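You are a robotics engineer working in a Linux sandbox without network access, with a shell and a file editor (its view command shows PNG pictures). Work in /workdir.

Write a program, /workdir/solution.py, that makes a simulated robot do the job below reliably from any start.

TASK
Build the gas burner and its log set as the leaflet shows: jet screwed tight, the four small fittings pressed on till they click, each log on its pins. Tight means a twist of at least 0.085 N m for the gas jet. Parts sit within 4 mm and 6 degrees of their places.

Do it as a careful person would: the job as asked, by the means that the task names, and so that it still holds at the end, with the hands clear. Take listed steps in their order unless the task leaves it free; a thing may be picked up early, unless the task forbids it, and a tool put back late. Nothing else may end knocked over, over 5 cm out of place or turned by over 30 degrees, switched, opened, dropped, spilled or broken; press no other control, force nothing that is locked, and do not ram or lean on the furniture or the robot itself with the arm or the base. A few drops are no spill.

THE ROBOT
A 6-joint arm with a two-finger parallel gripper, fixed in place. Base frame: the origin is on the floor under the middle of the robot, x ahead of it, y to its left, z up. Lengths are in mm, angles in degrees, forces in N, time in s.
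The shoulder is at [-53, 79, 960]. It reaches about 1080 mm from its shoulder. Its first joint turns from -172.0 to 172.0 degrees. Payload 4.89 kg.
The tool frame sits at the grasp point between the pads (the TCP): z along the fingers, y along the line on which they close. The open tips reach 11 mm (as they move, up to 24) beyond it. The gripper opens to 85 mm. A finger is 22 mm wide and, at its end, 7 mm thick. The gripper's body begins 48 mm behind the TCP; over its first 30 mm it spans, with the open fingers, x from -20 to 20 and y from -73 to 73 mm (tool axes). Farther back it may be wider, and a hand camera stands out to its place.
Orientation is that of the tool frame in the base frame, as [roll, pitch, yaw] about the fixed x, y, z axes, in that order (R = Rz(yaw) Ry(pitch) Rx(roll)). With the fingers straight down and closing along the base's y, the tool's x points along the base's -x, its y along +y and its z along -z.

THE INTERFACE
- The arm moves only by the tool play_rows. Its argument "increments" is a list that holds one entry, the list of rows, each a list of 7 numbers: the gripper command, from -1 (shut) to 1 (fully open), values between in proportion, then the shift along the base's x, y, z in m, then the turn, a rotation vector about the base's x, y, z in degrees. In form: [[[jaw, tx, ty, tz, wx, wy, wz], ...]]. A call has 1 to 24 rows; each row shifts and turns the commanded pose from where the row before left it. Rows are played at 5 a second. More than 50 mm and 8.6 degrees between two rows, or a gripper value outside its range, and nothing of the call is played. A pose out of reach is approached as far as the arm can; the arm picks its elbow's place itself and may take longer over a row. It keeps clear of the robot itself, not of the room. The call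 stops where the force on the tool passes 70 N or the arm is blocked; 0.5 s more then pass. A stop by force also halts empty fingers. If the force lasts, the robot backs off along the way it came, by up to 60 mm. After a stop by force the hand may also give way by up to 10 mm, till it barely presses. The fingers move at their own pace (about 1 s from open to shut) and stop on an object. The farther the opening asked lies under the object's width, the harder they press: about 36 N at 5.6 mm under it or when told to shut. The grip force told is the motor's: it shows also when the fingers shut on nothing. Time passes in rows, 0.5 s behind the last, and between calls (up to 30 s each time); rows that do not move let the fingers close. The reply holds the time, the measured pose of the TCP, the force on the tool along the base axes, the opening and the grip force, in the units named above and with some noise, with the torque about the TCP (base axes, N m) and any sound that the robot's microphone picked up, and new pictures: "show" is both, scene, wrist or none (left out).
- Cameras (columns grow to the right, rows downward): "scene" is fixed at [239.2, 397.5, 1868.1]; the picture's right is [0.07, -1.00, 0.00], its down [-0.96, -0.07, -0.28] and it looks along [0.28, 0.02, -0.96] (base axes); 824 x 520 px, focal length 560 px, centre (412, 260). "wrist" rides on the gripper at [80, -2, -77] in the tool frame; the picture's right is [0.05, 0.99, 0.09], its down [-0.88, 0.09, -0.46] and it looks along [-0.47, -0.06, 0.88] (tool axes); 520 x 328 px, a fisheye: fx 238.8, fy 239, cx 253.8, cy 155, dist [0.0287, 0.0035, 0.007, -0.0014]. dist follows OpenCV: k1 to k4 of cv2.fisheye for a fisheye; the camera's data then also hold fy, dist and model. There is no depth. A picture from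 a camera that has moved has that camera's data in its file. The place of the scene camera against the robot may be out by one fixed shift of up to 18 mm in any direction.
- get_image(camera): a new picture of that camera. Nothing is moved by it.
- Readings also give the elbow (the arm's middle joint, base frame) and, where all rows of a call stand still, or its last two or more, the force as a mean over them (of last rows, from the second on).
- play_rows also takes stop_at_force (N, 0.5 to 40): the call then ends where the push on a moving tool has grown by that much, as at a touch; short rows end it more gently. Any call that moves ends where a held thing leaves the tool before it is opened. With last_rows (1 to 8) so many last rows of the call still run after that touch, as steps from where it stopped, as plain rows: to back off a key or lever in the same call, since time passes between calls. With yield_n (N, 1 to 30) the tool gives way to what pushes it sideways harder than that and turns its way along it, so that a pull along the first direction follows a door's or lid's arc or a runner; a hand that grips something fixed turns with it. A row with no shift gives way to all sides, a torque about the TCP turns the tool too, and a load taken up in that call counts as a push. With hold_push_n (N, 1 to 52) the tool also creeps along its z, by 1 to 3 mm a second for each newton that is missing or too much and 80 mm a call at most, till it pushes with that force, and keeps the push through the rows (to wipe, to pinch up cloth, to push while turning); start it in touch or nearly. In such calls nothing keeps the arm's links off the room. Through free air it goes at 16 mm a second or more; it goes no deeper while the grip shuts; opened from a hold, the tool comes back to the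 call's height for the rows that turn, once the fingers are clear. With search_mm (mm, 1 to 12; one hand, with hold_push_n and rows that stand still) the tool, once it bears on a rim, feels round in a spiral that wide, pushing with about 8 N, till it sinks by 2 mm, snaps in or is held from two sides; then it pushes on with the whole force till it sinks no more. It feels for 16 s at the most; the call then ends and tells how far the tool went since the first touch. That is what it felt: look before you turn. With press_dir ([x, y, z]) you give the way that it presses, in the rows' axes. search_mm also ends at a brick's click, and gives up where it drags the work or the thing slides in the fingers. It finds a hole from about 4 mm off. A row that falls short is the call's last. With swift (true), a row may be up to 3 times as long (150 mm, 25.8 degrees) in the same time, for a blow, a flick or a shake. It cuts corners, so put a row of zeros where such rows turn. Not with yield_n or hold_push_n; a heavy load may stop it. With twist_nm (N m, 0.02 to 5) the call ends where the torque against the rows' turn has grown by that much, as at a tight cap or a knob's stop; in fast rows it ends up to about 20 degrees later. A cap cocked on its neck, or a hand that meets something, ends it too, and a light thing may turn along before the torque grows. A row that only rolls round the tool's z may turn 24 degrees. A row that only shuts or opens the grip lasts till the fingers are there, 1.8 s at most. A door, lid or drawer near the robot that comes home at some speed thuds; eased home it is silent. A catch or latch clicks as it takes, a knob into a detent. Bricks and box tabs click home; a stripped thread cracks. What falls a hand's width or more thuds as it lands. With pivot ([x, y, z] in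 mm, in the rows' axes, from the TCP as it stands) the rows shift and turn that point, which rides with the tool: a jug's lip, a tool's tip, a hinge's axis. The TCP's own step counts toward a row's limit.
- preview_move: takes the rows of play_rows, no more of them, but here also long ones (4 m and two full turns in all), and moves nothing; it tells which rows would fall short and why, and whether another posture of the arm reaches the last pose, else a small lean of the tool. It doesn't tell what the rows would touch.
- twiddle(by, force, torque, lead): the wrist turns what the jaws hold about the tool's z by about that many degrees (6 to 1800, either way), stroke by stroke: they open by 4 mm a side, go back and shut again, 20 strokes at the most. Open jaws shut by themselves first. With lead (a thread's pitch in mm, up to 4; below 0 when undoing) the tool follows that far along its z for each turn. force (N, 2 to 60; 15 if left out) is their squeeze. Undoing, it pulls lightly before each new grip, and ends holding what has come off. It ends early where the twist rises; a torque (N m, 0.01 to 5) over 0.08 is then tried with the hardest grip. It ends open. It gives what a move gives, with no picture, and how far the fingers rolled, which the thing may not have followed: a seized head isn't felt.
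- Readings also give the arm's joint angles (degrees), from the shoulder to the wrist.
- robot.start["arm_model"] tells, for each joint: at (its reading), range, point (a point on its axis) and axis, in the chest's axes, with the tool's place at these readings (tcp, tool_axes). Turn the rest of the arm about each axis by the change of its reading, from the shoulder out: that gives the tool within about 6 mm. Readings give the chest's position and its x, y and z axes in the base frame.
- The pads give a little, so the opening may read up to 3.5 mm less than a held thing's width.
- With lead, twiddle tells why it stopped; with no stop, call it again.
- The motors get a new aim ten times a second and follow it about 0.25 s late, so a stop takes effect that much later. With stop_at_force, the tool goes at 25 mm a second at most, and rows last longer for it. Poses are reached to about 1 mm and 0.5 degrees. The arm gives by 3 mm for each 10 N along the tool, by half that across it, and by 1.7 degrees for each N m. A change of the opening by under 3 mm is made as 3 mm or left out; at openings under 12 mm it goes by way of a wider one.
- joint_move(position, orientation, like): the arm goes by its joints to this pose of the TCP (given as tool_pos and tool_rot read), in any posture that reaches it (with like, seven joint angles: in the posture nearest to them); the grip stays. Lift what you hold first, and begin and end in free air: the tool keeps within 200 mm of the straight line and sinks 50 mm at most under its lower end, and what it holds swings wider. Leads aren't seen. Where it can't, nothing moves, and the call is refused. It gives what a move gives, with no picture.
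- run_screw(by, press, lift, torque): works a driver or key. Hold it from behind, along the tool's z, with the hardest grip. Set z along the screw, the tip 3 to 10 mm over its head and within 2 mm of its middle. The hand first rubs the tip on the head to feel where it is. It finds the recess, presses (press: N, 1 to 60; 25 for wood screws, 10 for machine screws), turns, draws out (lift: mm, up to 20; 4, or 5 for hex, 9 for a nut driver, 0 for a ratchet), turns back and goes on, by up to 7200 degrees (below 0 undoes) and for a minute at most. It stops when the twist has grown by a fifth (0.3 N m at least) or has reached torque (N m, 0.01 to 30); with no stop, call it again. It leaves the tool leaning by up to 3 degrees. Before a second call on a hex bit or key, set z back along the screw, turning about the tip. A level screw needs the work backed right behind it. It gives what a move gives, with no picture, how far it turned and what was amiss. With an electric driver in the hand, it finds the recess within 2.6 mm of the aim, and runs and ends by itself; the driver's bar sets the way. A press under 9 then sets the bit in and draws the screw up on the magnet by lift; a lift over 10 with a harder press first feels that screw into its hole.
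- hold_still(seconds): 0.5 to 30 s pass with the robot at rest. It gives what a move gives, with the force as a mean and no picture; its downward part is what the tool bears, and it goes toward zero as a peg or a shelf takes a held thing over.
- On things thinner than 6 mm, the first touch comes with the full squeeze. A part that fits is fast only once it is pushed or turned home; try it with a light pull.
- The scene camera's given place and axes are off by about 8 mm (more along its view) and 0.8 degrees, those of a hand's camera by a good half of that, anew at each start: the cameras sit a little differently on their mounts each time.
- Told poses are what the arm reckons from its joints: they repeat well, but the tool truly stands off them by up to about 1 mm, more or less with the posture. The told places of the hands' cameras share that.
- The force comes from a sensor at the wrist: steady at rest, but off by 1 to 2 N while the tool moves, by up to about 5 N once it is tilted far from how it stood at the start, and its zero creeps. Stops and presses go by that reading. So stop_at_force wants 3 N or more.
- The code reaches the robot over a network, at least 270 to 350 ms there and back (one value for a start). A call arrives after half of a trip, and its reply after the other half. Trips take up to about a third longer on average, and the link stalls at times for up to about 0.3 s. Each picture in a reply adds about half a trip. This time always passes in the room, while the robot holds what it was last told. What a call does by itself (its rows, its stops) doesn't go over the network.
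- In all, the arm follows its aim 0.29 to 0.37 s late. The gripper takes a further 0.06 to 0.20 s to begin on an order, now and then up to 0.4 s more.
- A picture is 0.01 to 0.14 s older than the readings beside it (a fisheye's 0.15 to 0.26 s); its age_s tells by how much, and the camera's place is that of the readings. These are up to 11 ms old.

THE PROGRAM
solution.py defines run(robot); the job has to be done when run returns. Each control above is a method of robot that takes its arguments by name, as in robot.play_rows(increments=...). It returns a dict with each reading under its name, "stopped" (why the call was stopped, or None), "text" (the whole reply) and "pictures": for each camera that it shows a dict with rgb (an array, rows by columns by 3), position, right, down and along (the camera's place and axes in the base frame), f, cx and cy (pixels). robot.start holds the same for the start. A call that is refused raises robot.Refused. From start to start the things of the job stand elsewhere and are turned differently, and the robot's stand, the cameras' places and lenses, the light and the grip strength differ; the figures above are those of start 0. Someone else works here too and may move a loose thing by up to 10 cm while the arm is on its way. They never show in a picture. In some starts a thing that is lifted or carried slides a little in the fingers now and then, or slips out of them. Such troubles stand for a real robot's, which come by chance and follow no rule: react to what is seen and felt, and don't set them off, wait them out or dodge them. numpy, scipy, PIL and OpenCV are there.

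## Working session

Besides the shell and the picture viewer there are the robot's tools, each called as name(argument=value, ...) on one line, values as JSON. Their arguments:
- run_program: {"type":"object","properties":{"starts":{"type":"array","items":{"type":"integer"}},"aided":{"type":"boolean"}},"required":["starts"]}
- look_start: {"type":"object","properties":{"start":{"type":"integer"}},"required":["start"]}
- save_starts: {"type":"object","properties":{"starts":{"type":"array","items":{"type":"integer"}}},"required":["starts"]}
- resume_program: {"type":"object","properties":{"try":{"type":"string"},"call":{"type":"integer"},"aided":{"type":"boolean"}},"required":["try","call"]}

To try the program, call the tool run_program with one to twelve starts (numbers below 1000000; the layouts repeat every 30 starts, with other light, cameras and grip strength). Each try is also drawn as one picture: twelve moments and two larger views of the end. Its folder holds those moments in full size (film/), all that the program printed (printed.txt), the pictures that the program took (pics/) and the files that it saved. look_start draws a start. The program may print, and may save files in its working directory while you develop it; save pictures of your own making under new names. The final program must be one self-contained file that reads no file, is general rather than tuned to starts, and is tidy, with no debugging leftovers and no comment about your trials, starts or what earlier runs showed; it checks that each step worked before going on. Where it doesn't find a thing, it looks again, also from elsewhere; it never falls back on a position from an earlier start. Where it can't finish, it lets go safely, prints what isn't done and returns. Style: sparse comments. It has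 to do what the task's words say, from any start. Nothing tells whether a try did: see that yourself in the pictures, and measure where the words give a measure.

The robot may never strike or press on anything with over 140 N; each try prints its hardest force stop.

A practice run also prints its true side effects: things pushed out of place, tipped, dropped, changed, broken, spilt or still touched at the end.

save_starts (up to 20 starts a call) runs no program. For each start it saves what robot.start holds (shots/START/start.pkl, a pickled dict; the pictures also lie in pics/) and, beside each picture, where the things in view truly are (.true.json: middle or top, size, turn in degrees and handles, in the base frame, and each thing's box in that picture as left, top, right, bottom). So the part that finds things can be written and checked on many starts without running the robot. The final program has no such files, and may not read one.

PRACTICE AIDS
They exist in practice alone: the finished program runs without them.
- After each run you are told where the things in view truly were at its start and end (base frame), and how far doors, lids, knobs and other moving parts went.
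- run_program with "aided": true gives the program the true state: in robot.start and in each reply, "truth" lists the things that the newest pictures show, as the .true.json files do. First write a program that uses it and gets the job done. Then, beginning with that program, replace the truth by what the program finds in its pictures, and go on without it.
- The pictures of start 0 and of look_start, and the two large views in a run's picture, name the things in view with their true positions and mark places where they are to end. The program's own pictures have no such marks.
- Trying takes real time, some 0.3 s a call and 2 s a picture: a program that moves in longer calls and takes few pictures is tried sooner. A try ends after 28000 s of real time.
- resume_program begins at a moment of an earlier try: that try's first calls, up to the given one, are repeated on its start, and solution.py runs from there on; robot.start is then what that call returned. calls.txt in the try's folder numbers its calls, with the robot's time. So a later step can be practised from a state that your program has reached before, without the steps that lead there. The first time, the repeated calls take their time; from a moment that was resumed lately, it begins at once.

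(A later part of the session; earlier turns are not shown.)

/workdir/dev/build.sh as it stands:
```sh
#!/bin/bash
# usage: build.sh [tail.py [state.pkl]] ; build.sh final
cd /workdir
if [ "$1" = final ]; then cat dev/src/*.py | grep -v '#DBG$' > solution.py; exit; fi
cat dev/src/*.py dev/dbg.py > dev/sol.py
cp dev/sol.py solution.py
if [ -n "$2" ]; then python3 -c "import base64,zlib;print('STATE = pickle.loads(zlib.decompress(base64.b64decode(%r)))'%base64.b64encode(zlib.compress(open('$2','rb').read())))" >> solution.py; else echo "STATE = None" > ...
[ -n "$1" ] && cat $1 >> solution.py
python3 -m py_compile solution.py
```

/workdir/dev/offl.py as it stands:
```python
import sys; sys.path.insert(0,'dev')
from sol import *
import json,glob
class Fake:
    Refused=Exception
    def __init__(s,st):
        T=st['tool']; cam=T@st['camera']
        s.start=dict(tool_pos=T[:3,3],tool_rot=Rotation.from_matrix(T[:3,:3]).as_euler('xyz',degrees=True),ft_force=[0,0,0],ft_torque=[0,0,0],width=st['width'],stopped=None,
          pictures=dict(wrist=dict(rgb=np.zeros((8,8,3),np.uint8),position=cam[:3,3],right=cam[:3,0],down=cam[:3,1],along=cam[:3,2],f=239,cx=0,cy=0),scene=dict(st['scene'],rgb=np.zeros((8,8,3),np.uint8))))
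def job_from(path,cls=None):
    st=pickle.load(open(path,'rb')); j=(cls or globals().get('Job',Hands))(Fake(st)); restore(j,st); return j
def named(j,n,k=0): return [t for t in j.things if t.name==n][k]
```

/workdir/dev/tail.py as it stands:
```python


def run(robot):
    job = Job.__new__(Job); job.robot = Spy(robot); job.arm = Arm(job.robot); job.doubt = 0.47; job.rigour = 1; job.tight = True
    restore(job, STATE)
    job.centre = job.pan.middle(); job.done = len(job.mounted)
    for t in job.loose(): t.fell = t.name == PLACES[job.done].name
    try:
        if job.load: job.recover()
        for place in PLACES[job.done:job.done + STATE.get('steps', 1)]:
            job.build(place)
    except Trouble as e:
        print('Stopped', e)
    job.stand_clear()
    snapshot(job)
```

```bash
cd /workdir; cat dev/src/07_bench.py dev/src/06_grasps.py
```

```text
# ---------------------------------------------------------------- moving about and looking

SEARCH_ORDER = ['oak log', 'ash log', 'burner bar', 'grate bar', 'grate bar', 'birch log', 'birch log', 'charred log',
                'igniter button', 'flame sensor', 'pilot hood', 'spark electrode', 'gas jet']
SURE = 0.35
# Radius of each arc from which the table is surveyed, and the side to which the camera is turned on it.
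ARCS = (620, -90), (480, -45), (700, -135)


class Bench:
    """What the robot knows of the table, and how it moves over it."""

    def __init__(self, robot):
        self.robot, self.arm = robot, Arm(robot)
        self.things, self.mounted = [], []
        self.pan = self.table = self.palette = None
        self.load = self.held = None
        self.doubt, self.rigour = 0.47, 1.0
        scene = View(robot.start['pictures']['scene']).T
        self.centre = scene[:3, 3] + scene[:3, 2] * (SHOULDER[2] - 220 - scene[2, 3]) / scene[2, 2]

    def room(self, *without):
        return Room(self.table, [t for t in self.things if t is not self.load and t not in without])

    def loose(self):
        return [t for t in self.things if t.name in HOLDS and t not in self.mounted]

    def scenery(self, *without):
        return [(t.shape, self.arm.T @ self.held if t is self.load else t.T) for t in self.things if t not in without]

    def gap(self, T):
        room = self.room()
        gap = room.hand_gap(T, self.arm.width)
        return min(gap, room.gap(self.load.shape.boxes, T @ self.held)) if self.load else gap

    def overhang(self, T):
        """How far the fingers and their load reach below the TCP."""
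        points = corners(hand_boxes(round(self.arm.width))[:4], T)
        if self.load:
            points = np.vstack([points, apply(T @ self.held, self.load.shape.points)])
        return T[2, 3] - points[:, 2].min()

    def route(self, goal):
        """A free way to a pose: straight if it is short, else up, across and down."""
        a, b = posture(self.arm.T), posture(goal)
        ends = [min(self.gap(T), 8) - 1.5 for T in (self.arm.T, goal)]
        if norm(goal[:3, 3] - self.arm.T[:3, 3]) < 70 and abs(a - b)[3:].max() < 25:
            path = between(self.arm.T, goal, 15, 4)
            if all(self.gap(T) > min(ends) for T in path):
                return path
        # Where there is room, a load rises aslant, away from the table's edge.
        rises = [(posture(self.table.inland(self.arm.T)), 22)] * bool(self.load) + [(a, ends[0])]
        ways = itertools.product((90, 120, 155, 200, 250, 310), (999, 600, 480, 380), rises)
        for height, radius, (top, need) in sorted(ways, key=lambda v: v[0] - v[1] / 3):
            over = [np.r_[at[:2], max(q[2], self.table.height + height + self.overhang(T)), q[3:]]
                    for at, q, T in ((top, a, self.arm.T), (b, b, goal))]
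            inner = [np.r_[q[0], min(q[1], radius), q[2:]] for q in over]
            legs = [sweep(p, q) for p, q in zip([a, over[0], *inner, over[1]], [over[0], *inner, over[1], b])]
            needs = need, ends[0], 18, ends[1], ends[1]
            if all(self.gap(T) > needs[k] for k in (2, 1, 3, 0, 4) for T in legs[k]):
                return sum(legs, [])
        raise Trouble('no free way for the arm')

    def go(self, goal):
        arm = self.arm
        for _ in range(2):
            if stop := arm.follow(self.route(goal)):
                raise Trouble(f'the arm {stop}')
            if norm(arm.T[:3, 3] - goal[:3, 3]) < 6:
                return
            note('short', arm.T[:3, 3] - goal[:3, 3], posture(goal))  #DBG
        BARRED.append(posture(goal))
        raise Trouble('the arm fell short of a pose')

    def view_of(self, target, distance, side=None, pitch=20):
        """Takes a picture of a point from the nearest free pose to the one asked."""
        side = bearing(self.arm.T[:3, 0]) if side is None else side
        changes = itertools.product(range(-165, 181, 15), range(-60, 21, 10), (0, 30, 60, 110))
        for veer, lean, more in sorted(changes, key=lambda c: abs(c[0]) / 3 + abs(c[1]) + c[2] / 2):
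            T = self.arm.aimed(target, distance + more, hand_axes(side + veer, pitch + lean))
            if reachable(T) and T[2, 3] - self.overhang(T) > self.table.height + 45 and self.gap(T) > 22:
                self.go(T)
                return self.arm.look()
        raise Trouble('no free place to look from')

    def overview(self, radius, side):
        """Pictures from along an arc high over the table."""
        turns = np.clip(bearing(self.centre - SHOULDER) + np.arange(-60, 49, 18), -91, 125)
        views = []
        for b in turns if bearing(self.arm.T[:3, 3] - SHOULDER) < turns[3] else turns[::-1]:
            T = pose(SHOULDER + radius * heading(b) + 80 * UP, hand_axes(b + side))
            if not self.table:
                self.arm.follow(sweep(posture(self.arm.T), posture(T)))
            elif self.gap(T) > 15:
                self.go(T)
            views.append(self.arm.look())
        return views

    def survey(self):
        """Finds the pan, the camera's error, the table and the parts."""
        views = []
        for arc in ARCS:
            views += self.overview(*arc)
            T, mount, agree = find_pan([v.again(self.arm.mount) for v in views], self.centre)
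            if agree > 0.5:
                break
        else:
            raise Trouble('the burner pan is not to be seen')
        self.set_out(T, mount, views)
        inward = bearing(SHOULDER - self.pan.middle())
        for x, y, distance, side, pitch in ((-70, -20, 215, -120, 25), (70, -20, 215, -60, -5), (0, 0, 280, -20, 25),
                                            (-60, -40, 235, 20, -15), (80, -30, 215, 70, 25), (0, -20, 235, 130, 5)):
            views.append(self.view_of(apply(T, (x, y, DECK)), distance, inward + side, pitch))
        for reaches in (9, 7, 5, 4, 3, 2), (2, 1.5, 1.5):
            T, mount, agree = calibrate(T, views, mount, (), reaches)
        note('pan', T[:3, 3], agree, 'mount', mount[:3, 3], turn_vector(mount[:3, :3]))  #DBG
        self.set_out(T, mount, views)
        arcs = list(ARCS[1:])
        for name in SEARCH_ORDER:
            while not self.discover(name, views, SURE if arcs else 0.7 * SURE) and arcs:
                views += self.overview(*arcs.pop())
        self.discover('wooden rest', views, 0)

    def set_out(self, T, mount, views):
        self.pan, self.arm.mount = Thing('burner pan', T), mount
        self.palette = Palette(T, [v.again(mount) for v in views])
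        self.table = Table(T, views, self.palette)
        self.things = [self.pan, find_leaflet(self.pan, views, self.palette, self.table)]

    def discover(self, name, views, least):
        thing, worth = find(name, views, self.palette, self.table.height, self.table.area, self.things)
        note(name, worth, thing and off(thing))  #DBG
        if worth > least:
            self.things.append(thing)
        return worth > least

    def seek(self, thing, name, views, area):
        """The likeliest part of that name on the table, else on the pan or on other parts, and its worth."""
        known = [t for t in self.things[1:] if t is not thing and t.name != 'wooden rest']
        ways, floor = range(len(LIES[name]) if name in SMALL or thing.fell else 1), self.table.height
        found = [find(name, views, self.palette, floor, area, known + [self.pan], ways, thing.fell)]
        if found[0][1] > 2 * SURE:
            return found[0]
        rim = cv2.convexHull(np.float32(apply(self.pan.T, self.pan.shape.points)[:, :2]))
        size, deck = cv2.intersectConvexConvex(np.float32(area), rim)
        if size > 100:
            found.append(find(name, views, self.palette, floor + DECK, deck[:, 0],
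                              known + [Thing('studs', self.pan.T)], ways, thing.fell, 'pan'))
        if thing.fell and name not in SMALL:
            alike = [t for t in known if t.shape.tone == thing.shape.tone or t.name == 'leaflet']
            guesses = [thing.T] + [t.T for t, _ in found if t]
            found.append(rummage(name, views, self.palette, floor, area, [self.pan] + self.mounted, alike, guesses))
        return max(found, key=lambda f: f[1])

    def spot(self, thing, views, area, least=SURE):
        """Looks for a loose part in the pictures; tells whether it is there."""
        keep(self, f'spot{self.things.index(thing)}')  #DBG
        found, worth = self.seek(thing, thing.name, views, area)
        note('spot', thing.name, worth, found and off(found))  #DBG
        if there := worth > least * (0.85 + self.rigour / 2 if thing.name in SMALL else self.rigour):
            thing.T = found.T
        draw(views[0], [(thing.shape, thing.T)], 'spot')  #DBG
        return there

    def mistaken(self, thing, views):
        """Tells whether a small part looks more like another one, and if so swaps the two."""
        rivals = [t for t in self.loose() if t.name in SMALL and thing.name in SMALL]
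        best = max(rivals, key=lambda t: self.seek(thing, t.name, views, disc(thing.middle(), 15))[1], default=thing)
        thing.T, best.T = best.T, thing.T
        if best is not thing: note('TROUBLE', 'mistaken', thing.name, best.name)  #DBG
        return best is not thing

    def search(self, thing):
        """Looks for a part round where it was, then all over the table."""
        place, side = thing.middle(), bearing(self.arm.T[:3, 0])
        return self.spot(thing, [self.view_of(place, 300, side + veer) for veer in (0, 80, -80)], disc(place, 200)) \
            or any(self.spot(thing, self.overview(*arc), self.table.area) for arc in ARCS)

    def close_views(self, thing):
        """Pictures of a part from close by, a long one lying across the first."""
        side = bearing(self.arm.T[:3, 0])
        if thing.name not in SMALL:
            side += wrap(bearing(thing.T[:3, 0]) + 90 - side, 180)
        views = [self.view_of(thing.middle(), 160 + 0.4 * thing.shape.radius, side)]
        if propped(thing):
            if thing.fell and self.room().hand_gap(self.arm.T, 85) > 15:
                self.arm.jaws(85)
            side, end = bearing(self.arm.T[:3, 0]), 0.67 * thing.shape.radius * thing.T[:3, 0]
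            views += [self.view_of(thing.middle() + s * end, 190, side + s * 90, -5) for s in (-1, 1)]
        return views

    def orient(self, thing, views, up):
        """Tells a part's underside from its top: by bark or ports if it lies flat, else by how it was set down."""
        def flip():
            thing.T = thing.T @ pose(2 * thing.shape.middle * UP, rx(180))
            settle(thing, views, self.scenery(thing), 2)

        if thing.name == 'burner bar':
            if thing.T[2, 2] < -0.9:
                flip()
            if thing.fell and thing.T[2, 2] > 0.9 and not any(shows_ports(thing, v) for v in views):
                flip()
        elif thing.name in TOP_LOGS:
            if thing.T[:3, 2] @ (up if abs(thing.T[2, 2]) < 0.9 else UP) < 0:
                flip()
            seen = bark(thing, views[0])
            if thing.T[2, 2] > 0.97:
                if thing.bark is None or not thing.fell:
                    thing.bark = seen
                note('bark', max(np.sum(thing.bark * s) for s in (seen, seen[::-1, ::-1])))  #DBG
                if max(np.sum(thing.bark * s) for s in (seen, seen[::-1, ::-1])) < thing.likeness:
                    thing.likeness -= 0.05
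                    flip()
        if thing.fell: note('orient', roll_of(thing), off(thing))  #DBG

    def review(self, thing, views):
        """Looks where the parts next to a fallen one have been knocked to."""
        for other in self.loose():
            if other is not thing and Room(self.table, [other]).gap(thing.shape.boxes, thing.T, False) < Room.FAR:
                self.spot(other, views, disc(other.middle(), 60))

    def locate(self, thing):
        """Finds a loose part from close by, wherever it has got to."""
        up = thing.T[:3, 2]
        for least in [1.5 * SURE] + [SURE] * 4:
            place, views = thing.middle(), self.close_views(thing)
            if self.spot(thing, views, disc(place, 40), least):
                if norm(thing.middle() - place) < 25 and not self.mistaken(thing, views):
                    self.orient(thing, views, up)
                    if thing.fell and thing.name not in SMALL:
                        self.review(thing, views)
                    return
            elif not self.search(thing):
                break
        thing.fell = True
        raise Trouble(f'the {thing.name} is not to be seen')

    def assembly(self):
        """The pan and what is mounted on it, as one shape."""
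        return Shape(*[Solid(s.tone, apply(inverse(self.pan.T) @ t.T, s.points), s.trust)
                       for t in [self.pan] + self.mounted for s in t.shape.solids])

    def move_pan(self, T):
        change = T @ inverse(self.pan.T)
        for thing in [self.pan] + self.mounted:
            thing.T = change @ thing.T

    def register(self, view):
        """Fits the pan and what is on it to a fresh picture."""
        T, agree = fit_pose(self.assembly(), self.pan.T, [view], (2, 2, 0.6, 0.02, 0.02, 0.6),
                            self.scenery(self.pan, *self.mounted), reaches=(4, 3, 2, 1.5))
        note('register', T[:3, 3] - self.pan.T[:3, 3], turn_vector(T[:3, :3] @ self.pan.T[:3, :3].T), agree)  #DBG
        if agree < self.doubt:
            if not self.search_pan():
                self.doubt = max(0.25, agree - 0.1)
            raise Trouble('the burner pan had to be found anew')
        self.move_pan(T)

    def search_pan(self):
        """Finds the pan from high up; tells whether it has moved."""
        views, others = self.overview(*ARCS[0]), self.scenery(self.pan, self.load, *self.mounted)
        shape, fits = self.assembly(), []
        for T in self.pan.T, *patches('burner pan', views, self.palette, self.table, others):
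            T = T @ pose(R=rz(180 * (T[:3, 0] @ self.pan.T[:3, 0] < 0)))
            fits.append(fit_pose(shape, T, views, (20, 20, 0.1, 0.02, 0.02, 5), others, reaches=(9, 7, 5, 4, 3, 2)))
        T = max(fits, key=lambda f: f[1])[0]
        note('pan found', T[:3, 3] - self.pan.T[:3, 3], [f[1] for f in fits])  #DBG
        moved = norm(T[:3, 3] - self.pan.T[:3, 3]) > 3
        self.move_pan(T)
        return moved


# ---------------------------------------------------------------- grasps

# Width between the pads, the point to hold, and how far below it the fingertips may reach.
Hold = namedtuple('Hold', 'width contact depth')
HOLDS = {
    'gas jet': Hold(18, (0, 0, 8), 6),
    'igniter button': Hold(23.6, (0, 0, 11), 8.5),
    'pilot hood': Hold(16.8, (0, 0, 9.5), 7),
    'spark electrode': Hold(16.8, (0, 0, 10.5), 7),
    'flame sensor': Hold(16.6, (0, 0, 9), 7),
    'burner bar': Hold(25.6, (40, 0, 15), 7),
    'grate bar': Hold(17.4, (0, 0, 51), 8),
    'oak log': Hold(46, (0, 0, 14.6), 11),
    'ash log': Hold(40, (0, 0, 15), 11),
    'birch log': Hold(28.6, (0, 0, 10.8), 8),
    'charred log': Hold(28.8, (0, 0, 10.8), 8),
}
BARS = 'burner bar', 'grate bar'
Grasp = namedtuple('Grasp', 'cost T opening')
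Plan = namedtuple('Plan', 'cost grasp seat')


def pad_pose(contact, R, along, depth, width, opening, floor):
    """The tool pose with axes R whose pads straddle a line through the contact, centred on it."""
    down = unit(R[:, 2] - (R[:, 2] @ along) * along)
    lean = R[:, 2] @ along
    slope = max(abs(lean), 1e-3) / (R[:, 2] @ down)
    corner = np.array([11 * np.sign(R[:, 0] @ down), 0, tip_reach(width)])
    if abs(lean) < 1e-3:
        corner[0] = 0

    def placed(h):
        span = -h * slope + min(h / slope, 22 / (R[:, 2] @ down) - h * slope)
        return pose(contact + h * down - along * np.sign(lean) * (abs(lean) >= 1e-3) * span / 2 - R @ corner, R)

    lowest = min(corners(hand_boxes(round(w))[:4], placed(depth))[:, 2].min() for w in (width, opening))
    depth += min(0, lowest - floor) / -down[2]
    return placed(depth), depth


def ground(thing, table):
    """The height of what a part lies on: the table or the pan."""
    return table + DECK * (apply(thing.T, thing.shape.points)[:, 2].min() > table + DECK - 4)


def grasps(thing, table, rolls=(0,)):
    """Ways to take a part as it lies, the handiest first; the first of the rolls is preferred."""
    hold, T, floor = HOLDS[thing.name], thing.T, ground(thing, table)
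    small, upright = thing.name in SMALL, abs(T[2, 2]) > 0.8
    by_leg = thing.name == 'grate bar' and not upright
    pitches = (0, 15, -15, 25, -25, 35, -35, 40, -40, 45, -45, 50, -50, 55, -55, 60, -60)
    if small and upright:
        lines = [heading(bearing(T[:3, 0]) + a) for a in range(30, 390, 60 if thing.name == 'gas jet' else 20)]
    else:
        lines = [sign * T[:3, 2 if small or by_leg else 0] for sign in (1, -1)]
    shifts = (0,) if small else (0, -12, 12, -25, 25, -40, 40)
    spots = [(np.add(hold.contact, (x, 0, 0)), abs(x) / 8) for x in shifts]
    if by_leg:
        spots = [((leg, 0, z), 0) for leg in (-68, 68) for z in (18, 13)]
    out = []
    for along, pitch, (spot, cost), roll, margin in itertools.product(lines, pitches, spots, rolls, (7, 4)):
        across = unit(np.cross(along, UP))
        if thing.name in BARS:
            across = max([*T.T[:3, :3], *-T.T[:3, :3]], key=across.dot)
        R = np.array([along, across, np.cross(along, across)]).T @ rx(roll) @ ry(pitch)
        contact, opening = apply(T, spot), hold.width + 2 * margin
        if roll_of(thing):
            contact[2] = max(contact[2], floor + (18 if thing.name in BARS else 13))
        for _ in range(3):
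            grasp, depth = pad_pose(contact, R, along, hold.depth + abs(pitch) / 15, hold.width, opening, floor + 1.8)
            if not small or upright or R[:, 2] @ T[:3, 2] > -0.3:
                break
            # The fingertips must not reach far past the foot of a part that is to be stood up.
            tips = corners(hand_boxes(round(hold.width))[:2], inverse(T) @ grasp)
            contact = contact - T[:3, 2] * (2.5 + tips[:, 2].min())
        if depth > 3:
            cost += abs(pitch) / 15 + abs(abs(roll) - rolls[0]) / 4 + (7 - margin) / 2
            out.append(Grasp(cost + max(0, 6 - depth), grasp, opening))
    return sorted(out, key=lambda g: g.cost)


def tightness(room, poses, opening):
    """A cost for how close the hand comes to things at these poses; infinite where it cannot go."""
    cost = 0
    for T in poses:
        body = room.body_gap(T, opening) if reachable(T) else 0
        finger = room.finger_gap(T, opening) if body > 5 else 0
        if finger < 1:
            return np.inf
        cost = max(cost, max(0, 16 - body) / 3 + max(0, 4 - finger) * 1.5)
    return cost


def awkwardness(T):
    """A cost for setting a part down with the hand at this pose."""
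    if not reachable(T):
        return np.inf
    q = posture(T)
    return abs(q[3]) / 20 + abs(q[4] - 90) / 20 + max(0, abs(q[5]) - 130) / 10 + 8 * max(0, -T[2, 0])


def setting(room, name, held, seats, limit):
    """The cost and number of the handiest seat for a part that is held so."""
    best, opening = (limit, None), HOLDS[name].width + 9
    for cost, k in sorted((awkwardness(seat @ held), k) for k, seat in enumerate(seats)):
        if cost >= best[0]:
            break
        there, T = Room(room.table, room.things + [Thing(name, seats[k])]), seats[k] @ held
        cost += max(tightness(there, [T], opening), tightness(room, [shifted(T, 25 * UP)], opening))
        best = min(best, (cost, k), key=lambda b: b[0])
    return best


def plan(room, thing, seats, options, limit=30, settings=None):
    """The best of the grasps that serve both to take the part and to put it on one of the seats."""
    rest = Room(room.table, [t for t in room.things if t is not thing])
    best, settings, most = None, {} if settings is None else settings, limit
    for k, grasp in enumerate(options):
        if grasp.cost + settings.get(k, [0])[0] >= limit or not reachable(grasp.T):
            continue
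        held = inverse(thing.T) @ grasp.T
        if any(seat[2, :3] @ held[:3, 2] < -0.4 for seat in seats):
            cost = grasp.cost + tightness(room, [backed(grasp.T, d) for d in (0, 20, 40)], grasp.opening)
            if cost < limit and k not in settings:
                settings[k] = setting(rest, thing.name, held, seats, most - grasp.cost)
            if cost < limit and settings[k][1] is not None and cost + settings[k][0] < limit:
                limit = cost + settings[k][0]
                best = Plan(limit, grasp, seats[settings[k][1]])
    return best


def raking(room, thing):
    """The pose in which the shut fingers hook behind a part, and the pull that brings it nearer or into the open."""
    skin, tip, best = apply(thing.T, thing.shape.skin()), tip_reach(0), (np.inf, None)
    inset, floor = min(40, room.table.inset(thing) - 5), ground(thing, room.table.height)
    far, lift = norm((thing.middle() - SHOULDER)[:2]) > 750, 8 * UP * (floor > room.table.height)
    arms = [0] if thing.name in SMALL else np.array([-0.6, 0.6, -0.3, 0.3]) * thing.shape.radius
    for arm, veer in itertools.product(arms, (0, 10, -10, 20, -20, 35, -35) if far else range(0, 360, 15)):
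        spot = apply(thing.T, HOLDS[thing.name].contact) + arm * thing.T[:3, 0]
        out = heading(bearing(spot - SHOULDER) + veer)
        lane = skin[abs((skin - spot) @ np.cross(out, UP)) < 12]
        stops = (Thing(thing.name, shifted(thing.T, lift - d * out)) for d in range(20, 90 if far else 50, 10))
        free = len(list(itertools.takewhile(
            lambda t: room.gap(t.shape.boxes, t.T, False) > 3 and room.table.inset(t) > inset, stops)))
        for lean, lap, camera in itertools.product(range(10, 60, 5), (16, 10, 6), (1, -1)):
            cost = lean / 10 + far * abs(veer) / 15 - lap / 3 - free - abs(arm) / 15
            if not free or cost >= best[0]:
                continue
            R = hand_axes(bearing(camera * out), camera * lean)
            back = camera * R[:, 0]
            touch = lane[(lane @ back).argmax()]
            touch = touch + 2.5 * back - ((touch - spot) @ R[:, 1]) * R[:, 1]
            lap = min(lap, (touch[2] - floor - 2.5) / -R[2, 2])
            T, pull = pose(touch + 11 * back + (lap - tip) * R[:, 2], R), -10 * (free + 1) * out
            cost += tightness(room, [T, backed(T, 40), shifted(T, pull / 2), shifted(T, pull)], 0)
            best = min(best, (cost, (T, pull)), key=lambda b: b[0])
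    return best[1]
```

```bash
cd /workdir; dev/build.sh; cat dev/sum.sh; tail -60 runs/094_start589/calls.txt | cut -c1-200
```

```text
#!/bin/bash
# short summary of runs: sum.sh 029
cd /workdir
for d in $(ls -dv runs/$1_start*); do echo -n "== ${d#runs/}"; python3 - $d <<'P'
import sys,re
o=''; ease=0
for l in open(sys.argv[1]+'/notes.txt'):
    m=re.match(r'\[(\d+) \S+ \S+\] +(.*)',l)
    if not m: continue
    c,t=m.groups(); w=t.split()
    if 'TOUCH' in t: pass
    if t.startswith('try'): ease+=1
    if t.startswith('check'):
        a=re.findall(r'\] (\d\.\d\d) ',t)[0]; o+=f" {w[1][:2]}"+(a[1:] if float(a)<(0.55 if w[1] in('grate','ash') else 0.72) else '')+(f"x{ease}" if ease>1 else ''); ease=0
    elif t.startswith('JUDGE'): o+=' '+t
    elif t.startswith('TROUBLE'): o+=f"\n   [{c} {t[8:110].replace('the part slipped out of the fingers','SLIP')}]"
    elif t.startswith('fetch'): o+=' f'
    elif t.startswith('rake '): o+=f' RAKE@{c}'
    elif t.startswith('spot'):
        a=float(re.findall(r' (\d(?:\.\d\d)?) ',t)[0])
        if a<0.55: o+=f' (spot@{c} {a})'
    elif t.startswith('last look'):
        if float(w[2])<0.55: o+=f' (last@{c} {w[2]})'
    elif t.startswith('measure'):
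        a=float(re.findall(r'\] (\d\.\d\d) ',t)[0])
        if a<0.52 or int(w[1])>10: o+=f' (meas@{c} {a})'
    elif t.startswith('register'):
        if float(w[-1])<0.65: o+=f' (reg@{c} {w[-1]})'
    elif t.startswith('short'): o+=f' (short@{c})'
    elif t.startswith('>') and 'TOUCH' not in t and 'left the tool' not in t and 'twiddle' not in t and "'snap'" not in t and not t[12:].lstrip().startswith("{'hardest"): o+=f' <{c} {t[12:70]}>'
print(o[:1200])
P
done
801 2004.8 s play_rows
802 2010.2 s play_rows
803 2010.5 s get_image
804 2012.7 s play_rows
805 2018.6 s play_rows
806 2024.0 s play_rows
807 2024.4 s get_image
808 2026.0 s play_rows
809 2028.5 s play_rows
810 2030.1 s play_rows
811 2036.0 s play_rows
812 2041.5 s play_rows
813 2041.8 s get_image
814 2043.9 s play_rows
815 2049.8 s play_rows
816 2055.2 s play_rows
817 2055.5 s get_image
818 2057.1 s play_rows
819 2058.5 s play_rows
820 2060.8 s play_rows
821 2062.4 s play_rows
822 2068.2 s play_rows
823 2073.7 s play_rows
824 2074.0 s get_image
825 2076.1 s play_rows
826 2082.0 s play_rows
827 2087.4 s play_rows
828 2087.8 s get_image
829 2089.4 s play_rows
830 2091.7 s play_rows
831 2093.3 s play_rows
832 2099.1 s play_rows
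833 2104.5 s play_rows
834 2104.9 s get_image
835 2107.1 s play_rows
836 2112.9 s play_rows
837 2118.3 s play_rows
838 2118.7 s get_image
839 2120.3 s play_rows
840 2121.8 s play_rows
841 2124.1 s play_rows
842 2125.7 s play_rows
843 2130.5 s play_rows
844 2131.0 s get_image
845 2133.1 s play_rows
846 2137.9 s play_rows
847 2138.3 s get_image
848 2140.9 s play_rows
849 2142.6 s play_rows
850 2148.4 s play_rows
851 2153.8 s play_rows
852 2154.2 s get_image
853 2156.3 s play_rows
854 2162.2 s play_rows
855 2167.6 s play_rows
856 2167.9 s get_image
857 2169.6 s play_rows
858 2172.0 s play_rows
859 2173.6 s play_rows
860 2177.0 s play_rows
```

run_program(starts=[589], aided=true)

```text
start 589: the program ran to its end; ended at 1130 s after 487 calls; force stops 0; side effects: none; picture: runs/095_start589/film.png
truly, at the start (base frame, mm): burner bar middle [337.0, 788.0, 761.0], turned 53.0 degrees; grate bar middle [662.0, 330.0, 784.0], turned -32.0 degrees; grate bar middle [807.0, 340.0, 784.0], turned -136.0 degrees; oak log middle [147.0, 861.0, 770.0], turned 60.0 degrees; ash log middle [247.0, 812.0, 770.0], turned -114.0 degrees; birch log middle [719.0, 229.0, 757.0], turned 70.0 degrees; charred log middle [751.0, 583.0, 757.0], turned 21.0 degrees; birch log middle [829.0, 397.0, 757.0], turned -46.0 degrees; gas jet middle [570.0, 275.0, 755.0], turned -17.0 degrees; pilot hood middle [536.0, 367.0, 754.0], turned 24.0 degrees; spark electrode middle [604.0, 355.0, 754.0], turned 126.0 degrees; flame sensor middle [472.0, 401.0, 752.0], turned -61.0 degrees; igniter button middle [788.0, 223.0, 756.0], turned 44.0 degrees
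truly, at the end (base frame, mm): burner bar middle [493.0, 630.0, 790.0], turned -45.0 degrees; grate bar middle [439.0, 685.0, 800.0], turned 136.0 degrees; grate bar middle [553.0, 573.0, 800.0], turned 135.0 degrees; oak log middle [528.0, 661.0, 842.0], turned 135.0 degrees; ash log middle [464.0, 597.0, 842.0], turned 135.0 degrees; birch log middle [552.0, 574.0, 863.0], turned 20.0 degrees; charred log middle [496.0, 629.0, 863.0], turned -135.0 degrees; birch log middle [440.0, 685.0, 863.0], turned -109.0 degrees; pilot hood middle [362.0, 614.0, 783.0], turned 169.0 degrees; spark electrode middle [394.0, 583.0, 785.0], turned -45.0 degrees; flame sensor middle [426.0, 551.0, 787.0], turned -75.0 degrees; igniter button middle [501.0, 477.0, 776.0], turned -77.0 degrees; burner pan middle [484.0, 616.0, 770.0], turned -45.0 degrees; wooden rest middle [368.0, 805.0, 749.0], turned -40.0 degrees; leaflet middle [708.0, 881.0, 878.0], turned -47.0 degrees
gas jet: tightened with 0.28 N m
The burner and its log set are built.
```

```bash
cd /workdir; dev/sum.sh 095; grep -n -i "birch" runs/095_start589/notes.txt | cut -c1-200; ls runs/094_start589/pics | tail -12; ls runs/094_start589/pics | wc -l; cat dev/kv.py
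```

```text
== 095_start589 ga f bu pi sp fl ig gr gr as oa bi bi ch JUDGE ok 1.66
7:[28 64s cpu13] birch log 1.37 off [ 1.  -0.6  1.5] yaw 70.0 tilt 0
8:[28 64s cpu14] birch log 1.08 off [ 1.2 -0.   1.5] yaw -46.0 tilt 0
254:[409 968s cpu62] spot birch log 1.24 off [ 0.9 -0.2  1.5] yaw -46.0 tilt 0
256:[409 968s cpu62] plan birch log 0.01 [  18.  756.  773.   -0.   90. -115.] [ 51. 671. 878.   0.  90. -19.]
271:[433 1015s cpu63] check birch log [0.19 0.18 0.2 ] [-0.12 -0.13  0.32] 1.00 off [ 0.6 -0.4  1. ] yaw -109.0 tilt 0
273:[436 1024s cpu63] spot birch log 1.33 off [ 1.1 -0.7  1.5] yaw 70.0 tilt 0
275:[436 1024s cpu63] plan birch log 0.01 [  8. 585. 773.   0.  90. -62.] [ 39. 644. 879.   0.  90.  19.]
290:[462 1072s cpu65] check birch log [-0.11  0.35  0.02] [0.07 0.15 0.15] 0.99 off [ 1.2 -0.8  1.1] yaw 20.0 tilt 0
893_wrist.json
893_wrist.png
897_wrist.json
897_wrist.png
903_wrist.json
903_wrist.png
906_wrist.json
906_wrist.png
911_wrist.json
911_wrist.png
915_wrist.json
915_wrist.png
350
from offl import *
import sol
def quiet(): sol.note=lambda *a:None
def kview(f):
    st=pickle.load(open(f,'rb')); DBG['calls']=0; j=job_from(f); v=View(st['picture'],j.arm.T,j.arm.width).again(j.arm.mount); return j,v,st
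def crop(v,items,c,r=30,size=280,gain=1.5,others=()):
    fx=size/2/r; im=np.clip(v.rgb[:,:,::-1]*float(gain),0,255).astype(np.uint8)
    im=cv2.warpAffine(im,np.float32([[fx,0,size/2-fx*c[0]],[0,fx,size/2-fx*c[1]]]),(size,size),flags=cv2.INTER_CUBIC)
    for sh,T in items:
        for u in (outline(v,sh,T,others)[1]-c)*fx+size/2: cv2.circle(im,(int(round(u[0])),int(round(u[1]))),1,(0,0,255),-1)
    return im
def sheet(ims,cols):
    ims=list(ims)
    while len(ims)%cols: ims.append(ims[0]*0)
    cv2.imwrite('dev/v.png',np.vstack([np.hstack(ims[k:k+cols]) for k in range(0,len(ims),cols)]))
def views_at(d,calls,j):
    log={c:(n,r) for c,n,k,r in pickle.load(open(d+'/log.pkl','rb'))}
    order=[c for c in sorted(log) if log[c][0]=='get_image']
    fs=sorted(glob.glob(d+'/pics/*_wrist.json'),key=lambda f:int(f.split('/')[-1].split('_')[0]))[1:]
    out=[]
    for c in calls:
        f=fs[order.index(c)]; p=json.load(open(f)); p['rgb']=cv2.imread(f[:-4]+'png')[:,:,::-1]
        r=log[max(k for k in log if k<c and 'tool_pos' in log[k][1])][1]
        T=pose(r['tool_pos'],Rotation.from_euler('xyz',r['tool_rot'],degrees=True).as_matrix())
        out.append(View(p,T,r['width']).again(j.arm.mount))
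    return out
```

```bash
cd /workdir; python3 - <<'P'
import cv2,glob,numpy as np
fs=sorted(glob.glob('runs/094_start589/pics/*_wrist.png'),key=lambda f:int(f.split('/')[-1].split('_')[0]))[-4:]
ims=[cv2.imread(f) for f in fs]
cv2.imwrite('dev/v.png',np.vstack([np.hstack(ims[:2]),np.hstack(ims[2:])]))
print(fs)
P
cat dev/tail5.py; cat dev/build.sh; ls runs/094_start589 runs/095_start589 | head -80
```

```text
['runs/094_start589/pics/903_wrist.png', 'runs/094_start589/pics/906_wrist.png', 'runs/094_start589/pics/911_wrist.png', 'runs/094_start589/pics/915_wrist.png']


class Lim(Job):
    def locate(self, thing):
        if DBG['calls'] > STATE['calls'] + 130: raise KeyError('enough')
        return super().locate(thing)


def run(robot):
    job = Lim.__new__(Lim); job.robot = Spy(robot); job.arm = Arm(job.robot); job.doubt = 0.47; job.rigour = 1; job.tight = True
    restore(job, STATE)
    job.centre = job.pan.middle(); job.done = len(job.mounted)
    try:
        if job.load: job.recover()
        job.build(PLACES[job.done])
    except (Trouble, KeyError) as e:
        print('Stopped', e)
    job.stand_clear()
    snapshot(job)
#!/bin/bash
# usage: build.sh [tail.py [state.pkl]] ; build.sh final
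cd /workdir
if [ "$1" = final ]; then cat dev/src/*.py | grep -v '#DBG$' > solution.py; exit; fi
cat dev/src/*.py dev/dbg.py > dev/sol.py
cp dev/sol.py solution.py
if [ -n "$2" ]; then python3 -c "import base64,zlib;print('STATE = pickle.loads(zlib.decompress(base64.b64decode(%r)))'%base64.b64encode(zlib.compress(open('$2','rb').read())))" >> solution.py; else echo "STATE = None" >> solution.py; fi
[ -n "$1" ] && cat $1 >> solution.py
python3 -m py_compile solution.py
runs/094_start589:
calls.txt
film
film.png
pics
printed.txt
solution.py

runs/095_start589:
calls.txt
d0030_spot.jpg
d0034_last.jpg
d0040_align.jpg
d0047_align.jpg
d0068_check.jpg
d0076_spot.jpg
d0079_last.jpg
d0103_spot.jpg
d0107_last.jpg
d0119_align.jpg
d0124_align.jpg
d0132_check.jpg
d0134_spot.jpg
d0137_last.jpg
d0149_align.jpg
d0151_align.jpg
d0156_align.jpg
d0178_check.jpg
d0180_spot.jpg
d0184_last.jpg
d0192_align.jpg
d0194_align.jpg
d0197_align.jpg
d0216_check.jpg
d0218_spot.jpg
d0222_last.jpg
d0229_align.jpg
d0232_align.jpg
d0236_align.jpg
d0257_check.jpg
d0260_spot.jpg
d0263_last.jpg
d0273_align.jpg
d0275_align.jpg
d0279_align.jpg
d0298_check.jpg
d0300_spot.jpg
d0304_last.jpg
d0311_align.jpg
d0313_align.jpg
d0315_align.jpg
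d0328_check.jpg
d0330_spot.jpg
d0333_last.jpg
d0341_align.jpg
d0346_align.jpg
d0353_check.jpg
d0355_spot.jpg
d0358_last.jpg
d0365_align.jpg
d0370_align.jpg
d0377_check.jpg
d0379_spot.jpg
d0383_last.jpg
d0390_align.jpg
d0397_align.jpg
d0406_check.jpg
d0409_spot.jpg
d0412_last.jpg
d0420_align.jpg
d0425_align.jpg
d0433_check.jpg
d0436_spot.jpg
d0439_last.jpg
d0444_align.jpg
d0449_align.jpg
d0462_check.jpg
d0464_spot.jpg
d0468_last.jpg
d0475_align.jpg
```

View /workdir/dev/v.png

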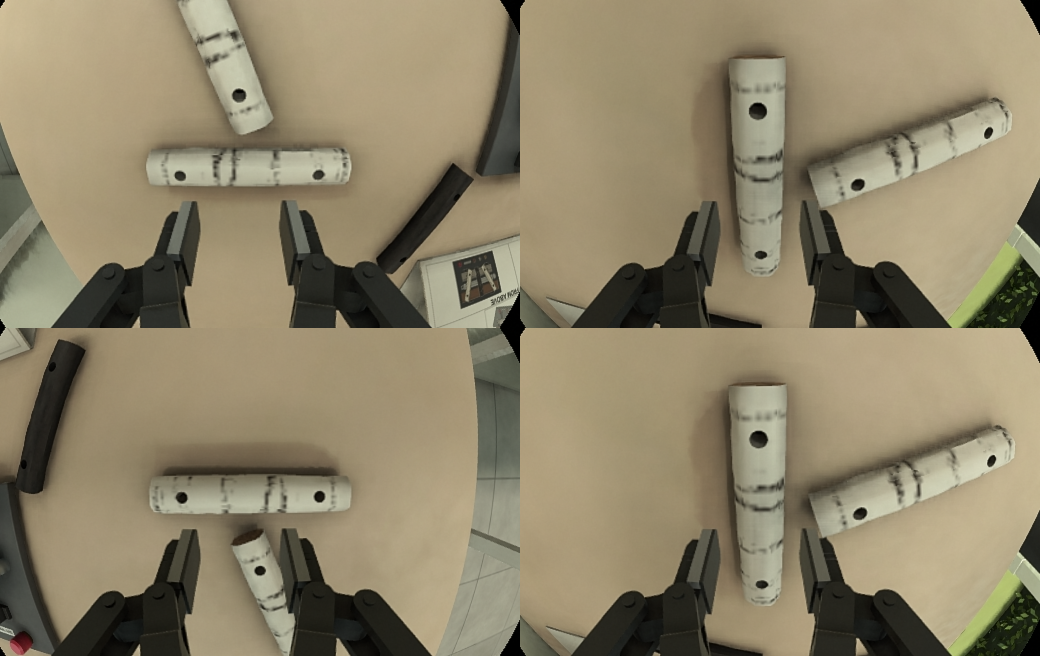

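```bash
cd /workdir; cat dev/src/05_arm.py; cat dev/ed.py; ls runs/095_start589/*.pkl | tr '\n' ' '
```

```text
# ---------------------------------------------------------------- the arm

SHOULDER = np.array([60.0, 0.0, 960.0])
SIDE_STEP, WRIST_LINK, TOOL_LENGTH = 134.0, 100.0, 242.0
STRETCH, FOLD = 814.0, 230.0
# Postures of which the arm has fallen short.
BARRED = []


def posture(T):
    """Base turn, wrist radius, TCP height and the three wrist angles that give a tool pose."""
    wrist = T[:3, 3] - TOOL_LENGTH * T[:3, 2] - SHOULDER
    base = bearing(wrist) - np.degrees(np.arcsin(min(1, SIDE_STEP / norm(wrist[:2]))))
    out, left = heading(base), heading(base + 90)
    link = unit(np.cross(T[:3, 2], left))
    spin = np.degrees(np.arctan2(T[:3, 1] @ link, -T[:3, 0] @ link))
    return np.array([base, (wrist - WRIST_LINK * link) @ out, T[2, 3],
                     np.degrees(np.arctan2(link[2], link @ out)), angle_between(T[:3, 2], left), spin])


def linkage(q):
    """Tool axes and the three wrist joints' places, from the forearm on, of a posture."""
    base, radius, height, lift, sway, spin = q
    R = rz(base) @ ry(-lift) @ rx(90 - sway) @ ry(180) @ rz(spin)
    link = rz(base) @ ry(-lift)[:, 0]
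    first = SHOULDER + radius * heading(base)
    first[2] = height - TOOL_LENGTH * R[2, 2] - WRIST_LINK * link[2]
    second = first + SIDE_STEP * heading(base + 90)
    return R, np.array([first, second, second + WRIST_LINK * link])


def tool_pose(q):
    """The tool pose of a posture, drawn in as far as the arm's length asks."""
    rise = linkage(q)[1][0, 2] - SHOULDER[2]
    R, joints = linkage([q[0], min(q[1], np.sqrt(max(STRETCH ** 2 - rise ** 2, 0))), *q[2:]])
    return pose(joints[2] + TOOL_LENGTH * R[:, 2], R)


def reachable(T):
    q = posture(T)
    base, radius, _, lift, sway, spin = q
    return FOLD < norm(linkage(q)[1][0] - SHOULDER) <= STRETCH + 0.01 and radius > max(150, 3 * abs(base) - 30) \
        and -108 < base < 120 and abs(lift) < 75 and 20 < sway < 160 and abs(spin) < 171 \
        and all(norm((q - other) / (15, 40, 80, 25, 30, 90)) > 1 for other in BARRED)


def between(A, B, step=45.0, angle=8.0):
    """Poses along the straight way from A to B."""
    d, w = B[:3, 3] - A[:3, 3], turn_vector(B[:3, :3] @ A[:3, :3].T)
    n = max(1, int(np.ceil(max(norm(d) / step, norm(w) / angle))))
    return [pose(A[:3, 3] + d * k / n, turn(w * k / n) @ A[:3, :3]) for k in range(1, n + 1)]


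def sweep(a, b):
    """Poses along the even change from one posture to another."""
    change = abs(b - a) * (14, 1, 1, 6, 6, 5.5)
    n = max(1, int(np.ceil(norm(change) / 38)))
    return [tool_pose(a + (b - a) * k / n) for k in range(1, n + 1)]


class Arm:
    def __init__(self, robot):
        self.robot, self.opening, self.mount = robot, 85.0, np.eye(4)
        self.heard, self.holding = '', 0
        BARRED.clear()
        self.read(robot.start)
        picture = robot.start['pictures'].get('wrist') or robot.get_image(camera='wrist')['pictures']['wrist']
        self.camera = inverse(self.T) @ View(picture).told

    def read(self, reply):
        self.T = pose(reply['tool_pos'], Rotation.from_euler('xyz', reply['tool_rot'], degrees=True).as_matrix())
        self.force, self.torque = np.array(reply['ft_force']), np.array(reply['ft_torque'])
        self.width = reply['width']
        self.heard += str(reply.get('heard', ''))
        if self.holding and (self.width < self.holding - 5 or 'left the tool' in str(reply['stopped'])):
            self.holding = 0
            raise Trouble('the part slipped out of the fingers')
        return reply['stopped']

    def play(self, steps, **options):
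        """Plays steps of shift and turn; returns why the arm stopped early, if it did."""
        jaw = float(np.clip(self.opening / 42.5 - 1, -1, 1))
        rows = [[jaw, *(float(v) / 1000 for v in s[:3]), *(float(v) for v in s[3:])] for s in steps]
        options.setdefault('show', 'none')
        for k in range(0, len(rows), 24):
            stop = self.read(self.robot.play_rows(increments=[rows[k:k + 24]], **options))
            if stop:
                return stop
        return None

    def follow(self, poses, **options):
        steps, last = [], self.T
        for target in poses:
            for T in between(last, target, 48.0, 8.4):
                steps.append([*(T[:3, 3] - last[:3, 3]), *turn_vector(T[:3, :3] @ last[:3, :3].T)])
                last = T
        return self.play(steps + [np.zeros(6)], **options)

    def line(self, T, step=20.0, **options):
        return self.follow(between(self.T, T, step, 5.0), **options)

    def trim(self, T):
        """Takes out what is left of the error, in the whole steps that the arm resolves."""
        for _ in range(3):
            d, w = T[:3, 3] - self.T[:3, 3], turn_vector(T[:3, :3] @ self.T[:3, :3].T)
            step = np.r_[np.round(d) * (abs(d) > 0.62), np.round(2 * w) / 2 * (abs(w) > 0.3)]
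            if not step.any():
                return
            n = int(max(norm(d) / 10, norm(w) / 3)) + 1
            self.play([step / n] * n + [np.zeros(6)])

    def slide(self, d, step, force=None):
        """A straight shift that ends early at a touch of the given force."""
        n = max(1, int(np.ceil(norm(d) / step - 1e-6)))
        options = {'stop_at_force': force} if force else {}
        return self.play([np.r_[np.asarray(d) / n, 0, 0, 0]] * n, **options)

    def jaws(self, opening):
        self.opening = opening
        return self.play([np.zeros(6)] * 3)

    def look(self):
        picture = self.robot.get_image(camera='wrist')['pictures']['wrist']
        return View(picture, self.T, self.width).again(self.mount)

    def aimed(self, target, distance, R):
        """The tool pose with axes R whose camera looks at the target."""
        return pose(target - R @ (self.camera[:3, 3] + distance * self.camera[:3, 2]), R)


def backed(T, distance):
    return shifted(T, -distance * T[:3, 2])


def raised(T, height):
    return tool_pose(posture(shifted(T, height * UP)))


def hand_axes(side, pitch=0.0):
    """Fingers down with the camera toward the given bearing, then swung toward that side."""
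    return rz(side) @ rx(180) @ ry(pitch)


# ---------------------------------------------------------------- clearance

def box_gap(boxes, points):
    """Least signed distance of the points from any of the boxes."""
    d = abs(points[:, None] - boxes.mean(1)) - (boxes[:, 1] - boxes[:, 0]) / 2
    return (norm(np.maximum(d, 0), axis=2) + np.minimum(d.max(2), 0)).min()


CORNERS = np.array(list(itertools.product((0, 1), repeat=3)))


def corners(boxes, T):
    return apply(T, boxes[:, CORNERS, (0, 1, 2)].reshape(-1, 3))


class Room:
    """The table, the wall behind it and what stands on it."""

    FAR = 30.0

    def __init__(self, table, things):
        self.table, self.things = table, things

    def bounds_gap(self, points, floor=True):
        gap = self.table.wall[1] - (points @ self.table.wall[0]).max()
        return min(gap, points[:, 2].min() - self.table.height) if floor else gap

    def gap(self, boxes, T, floor=True):
        points, back = corners(boxes, T), inverse(T)
        gap = min(self.FAR, self.bounds_gap(points, floor))
        for thing in self.things:
            if gap < 0:
                break
            if box_gap(boxes, apply(back, thing.middle())[None]) - thing.shape.radius > gap:
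                continue
            skin = apply(back @ thing.T, thing.shape.skin())
            skin = skin[((skin > boxes[:, 0].min(0) - gap) & (skin < boxes[:, 1].max(0) + gap)).all(1)]
            if len(skin):
                gap = min(gap, box_gap(boxes, skin))
            if gap < 4 and thing.shape.holds(apply(inverse(thing.T), points)).any():
                gap = min(gap, -1)
        return gap

    def arm_gap(self, T):
        first, second, third = linkage(posture(T))[1]
        inward = unit(SHOULDER - first)
        balls = np.array([first, second, third, (first + second) / 2, (second + third) / 2,
                          first + 90 * inward, first + 180 * inward])
        gap = min(self.FAR, self.bounds_gap(balls) - 65)
        for thing in self.things:
            if norm(balls - thing.middle(), axis=1).min() - thing.shape.radius - 65 < gap:
                skin = apply(thing.T, thing.shape.skin()[::3])
                gap = min(gap, norm(skin[:, None] - balls, axis=2).min() - 65)
        return gap

    def finger_gap(self, T, width):
        return self.gap(hand_boxes(round(width))[:4], T, floor=False)

    def body_gap(self, T, width):
        return min(self.gap(hand_boxes(round(width))[4:], T), self.arm_gap(T))

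    def hand_gap(self, T, width):
        return min(self.gap(hand_boxes(round(width)), T), self.arm_gap(T))


def sub(f,a,b):
    import glob
    f=glob.glob(f'/workdir/dev/src/{f}*')[0] if not f.startswith('dev') else f
    s=open(f).read(); assert s.count(a)==1,(f,a,s.count(a)); open(f,'w').write(s.replace(a,b))
def method(f,name,new):
    """replace a def (method or function) by new text"""
    import glob,re
    f=glob.glob(f'/workdir/dev/src/{f}*')[0]
    L=open(f).read().split('\n')
    ix=[i for i,l in enumerate(L) if re.match(r'\s*def %s\('%name,l)]; assert len(ix)==1,(name,ix)
    i=ix[0]; ind=len(L[i])-len(L[i].lstrip()); j=i+1
    while j<len(L) and (not L[j].strip() or len(L[j])-len(L[j].lstrip())>ind): j+=1
    while not L[j-1].strip(): j-=1
    open(f,'w').write('\n'.join(L[:i]+(new.strip('\n').split('\n') if new.strip() else [])+L[j+(0 if new.strip() else 1):]))
runs/095_start589/k0030_spot14.pkl runs/095_start589/k0040_measure.pkl runs/095_start589/k0047_measure.pkl runs/095_start589/k0068_check14.pkl runs/095_start589/k0076_spot4.pkl runs/095_start589/k0089_measure.pkl runs/095_start589/k0103_spot4.pkl runs/095_start589/k0119_measure.pkl runs/095_start589/k0124_measure.pkl runs/095_start589/k0132_check4.pkl runs/095_start589/k0134_spot12.pkl runs/095_start589/k0149_measure.pkl runs/095_start589/k0151_measure.pkl runs/095_start589/k0156_measure.pkl runs/095_start589/k0178_check12.pkl runs/095_start589/k0180_spot13.pkl runs/095_start589/k0192_measure.pkl runs/095_start589/k0194_measure.pkl runs/095_start589/k0197_measure.pkl runs/095_start589/k0216_check13.pkl runs/095_start589/k0218_spot11.pkl runs/095_start589/k0229_measure.pkl runs/095_start589/k0232_measure.pkl runs/095_start589/k0236_measure.pkl runs/095_start589/k0257_check11.pkl runs/095_start589/k0260_spot10.pkl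 runs/095_start589/k0273_measure.pkl runs/095_start589/k0275_measure.pkl runs/095_start589/k0279_measure.pkl runs/095_start589/k0298_check10.pkl runs/095_start589/k0300_spot5.pkl runs/095_start589/k0311_measure.pkl runs/095_start589/k0313_measure.pkl runs/095_start589/k0315_measure.pkl runs/095_start589/k0328_check5.pkl runs/095_start589/k0330_spot6.pkl runs/095_start589/k0341_measure.pkl runs/095_start589/k0346_measure.pkl runs/095_start589/k0353_check6.pkl runs/095_start589/k0355_spot3.pkl runs/095_start589/k0365_measure.pkl runs/095_start589/k0370_measure.pkl runs/095_start589/k0377_check3.pkl runs/095_start589/k0379_spot2.pkl runs/095_start589/k0390_measure.pkl runs/095_start589/k0397_measure.pkl runs/095_start589/k0406_check2.pkl runs/095_start589/k0409_spot8.pkl runs/095_start589/k0420_measure.pkl runs/095_start589/k0425_measure.pkl runs/095_start589/k0433_check8.pkl runs/095_start589/k0436_spot7.pkl runs/095_start589/k0444_measure.pkl runs/095_start589/k0449_measure.pkl runs/095_start589/k0462_check7.pkl runs/095_start589/k0464_spot9.pkl runs/095_start589/k0475_measure.pkl runs/095_start589/k0477_measure.pkl runs/095_start589/k0485_check9.pkl runs/095_start589/log.pkl runs/095_start589/s0028.pkl runs/095_start589/s0046.pkl runs/095_start589/s0068.pkl runs/095_start589/s0123.pkl runs/095_start589/s0132.pkl runs/095_start589/s0155.pkl runs/095_start589/s0178.pkl runs/095_start589/s0196.pkl runs/095_start589/s0216.pkl runs/095_start589/s0235.pkl runs/095_start589/s0257.pkl runs/095_start589/s0278.pkl runs/095_start589/s0298.pkl runs/095_start589/s0314.pkl runs/095_start589/s0328.pkl runs/095_start589/s0345.pkl runs/095_start589/s0353.pkl runs/095_start589/s0369.pkl runs/095_start589/s0377.pkl runs/095_start589/s0396.pkl runs/095_start589/s0406.pkl runs/095_start589/s0424.pkl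 runs/095_start589/s0433.pkl runs/095_start589/s0448.pkl runs/095_start589/s0462.pkl runs/095_start589/s0476.pkl runs/095_start589/s0485.pkl runs/095_start589/s0487.pkl 
```

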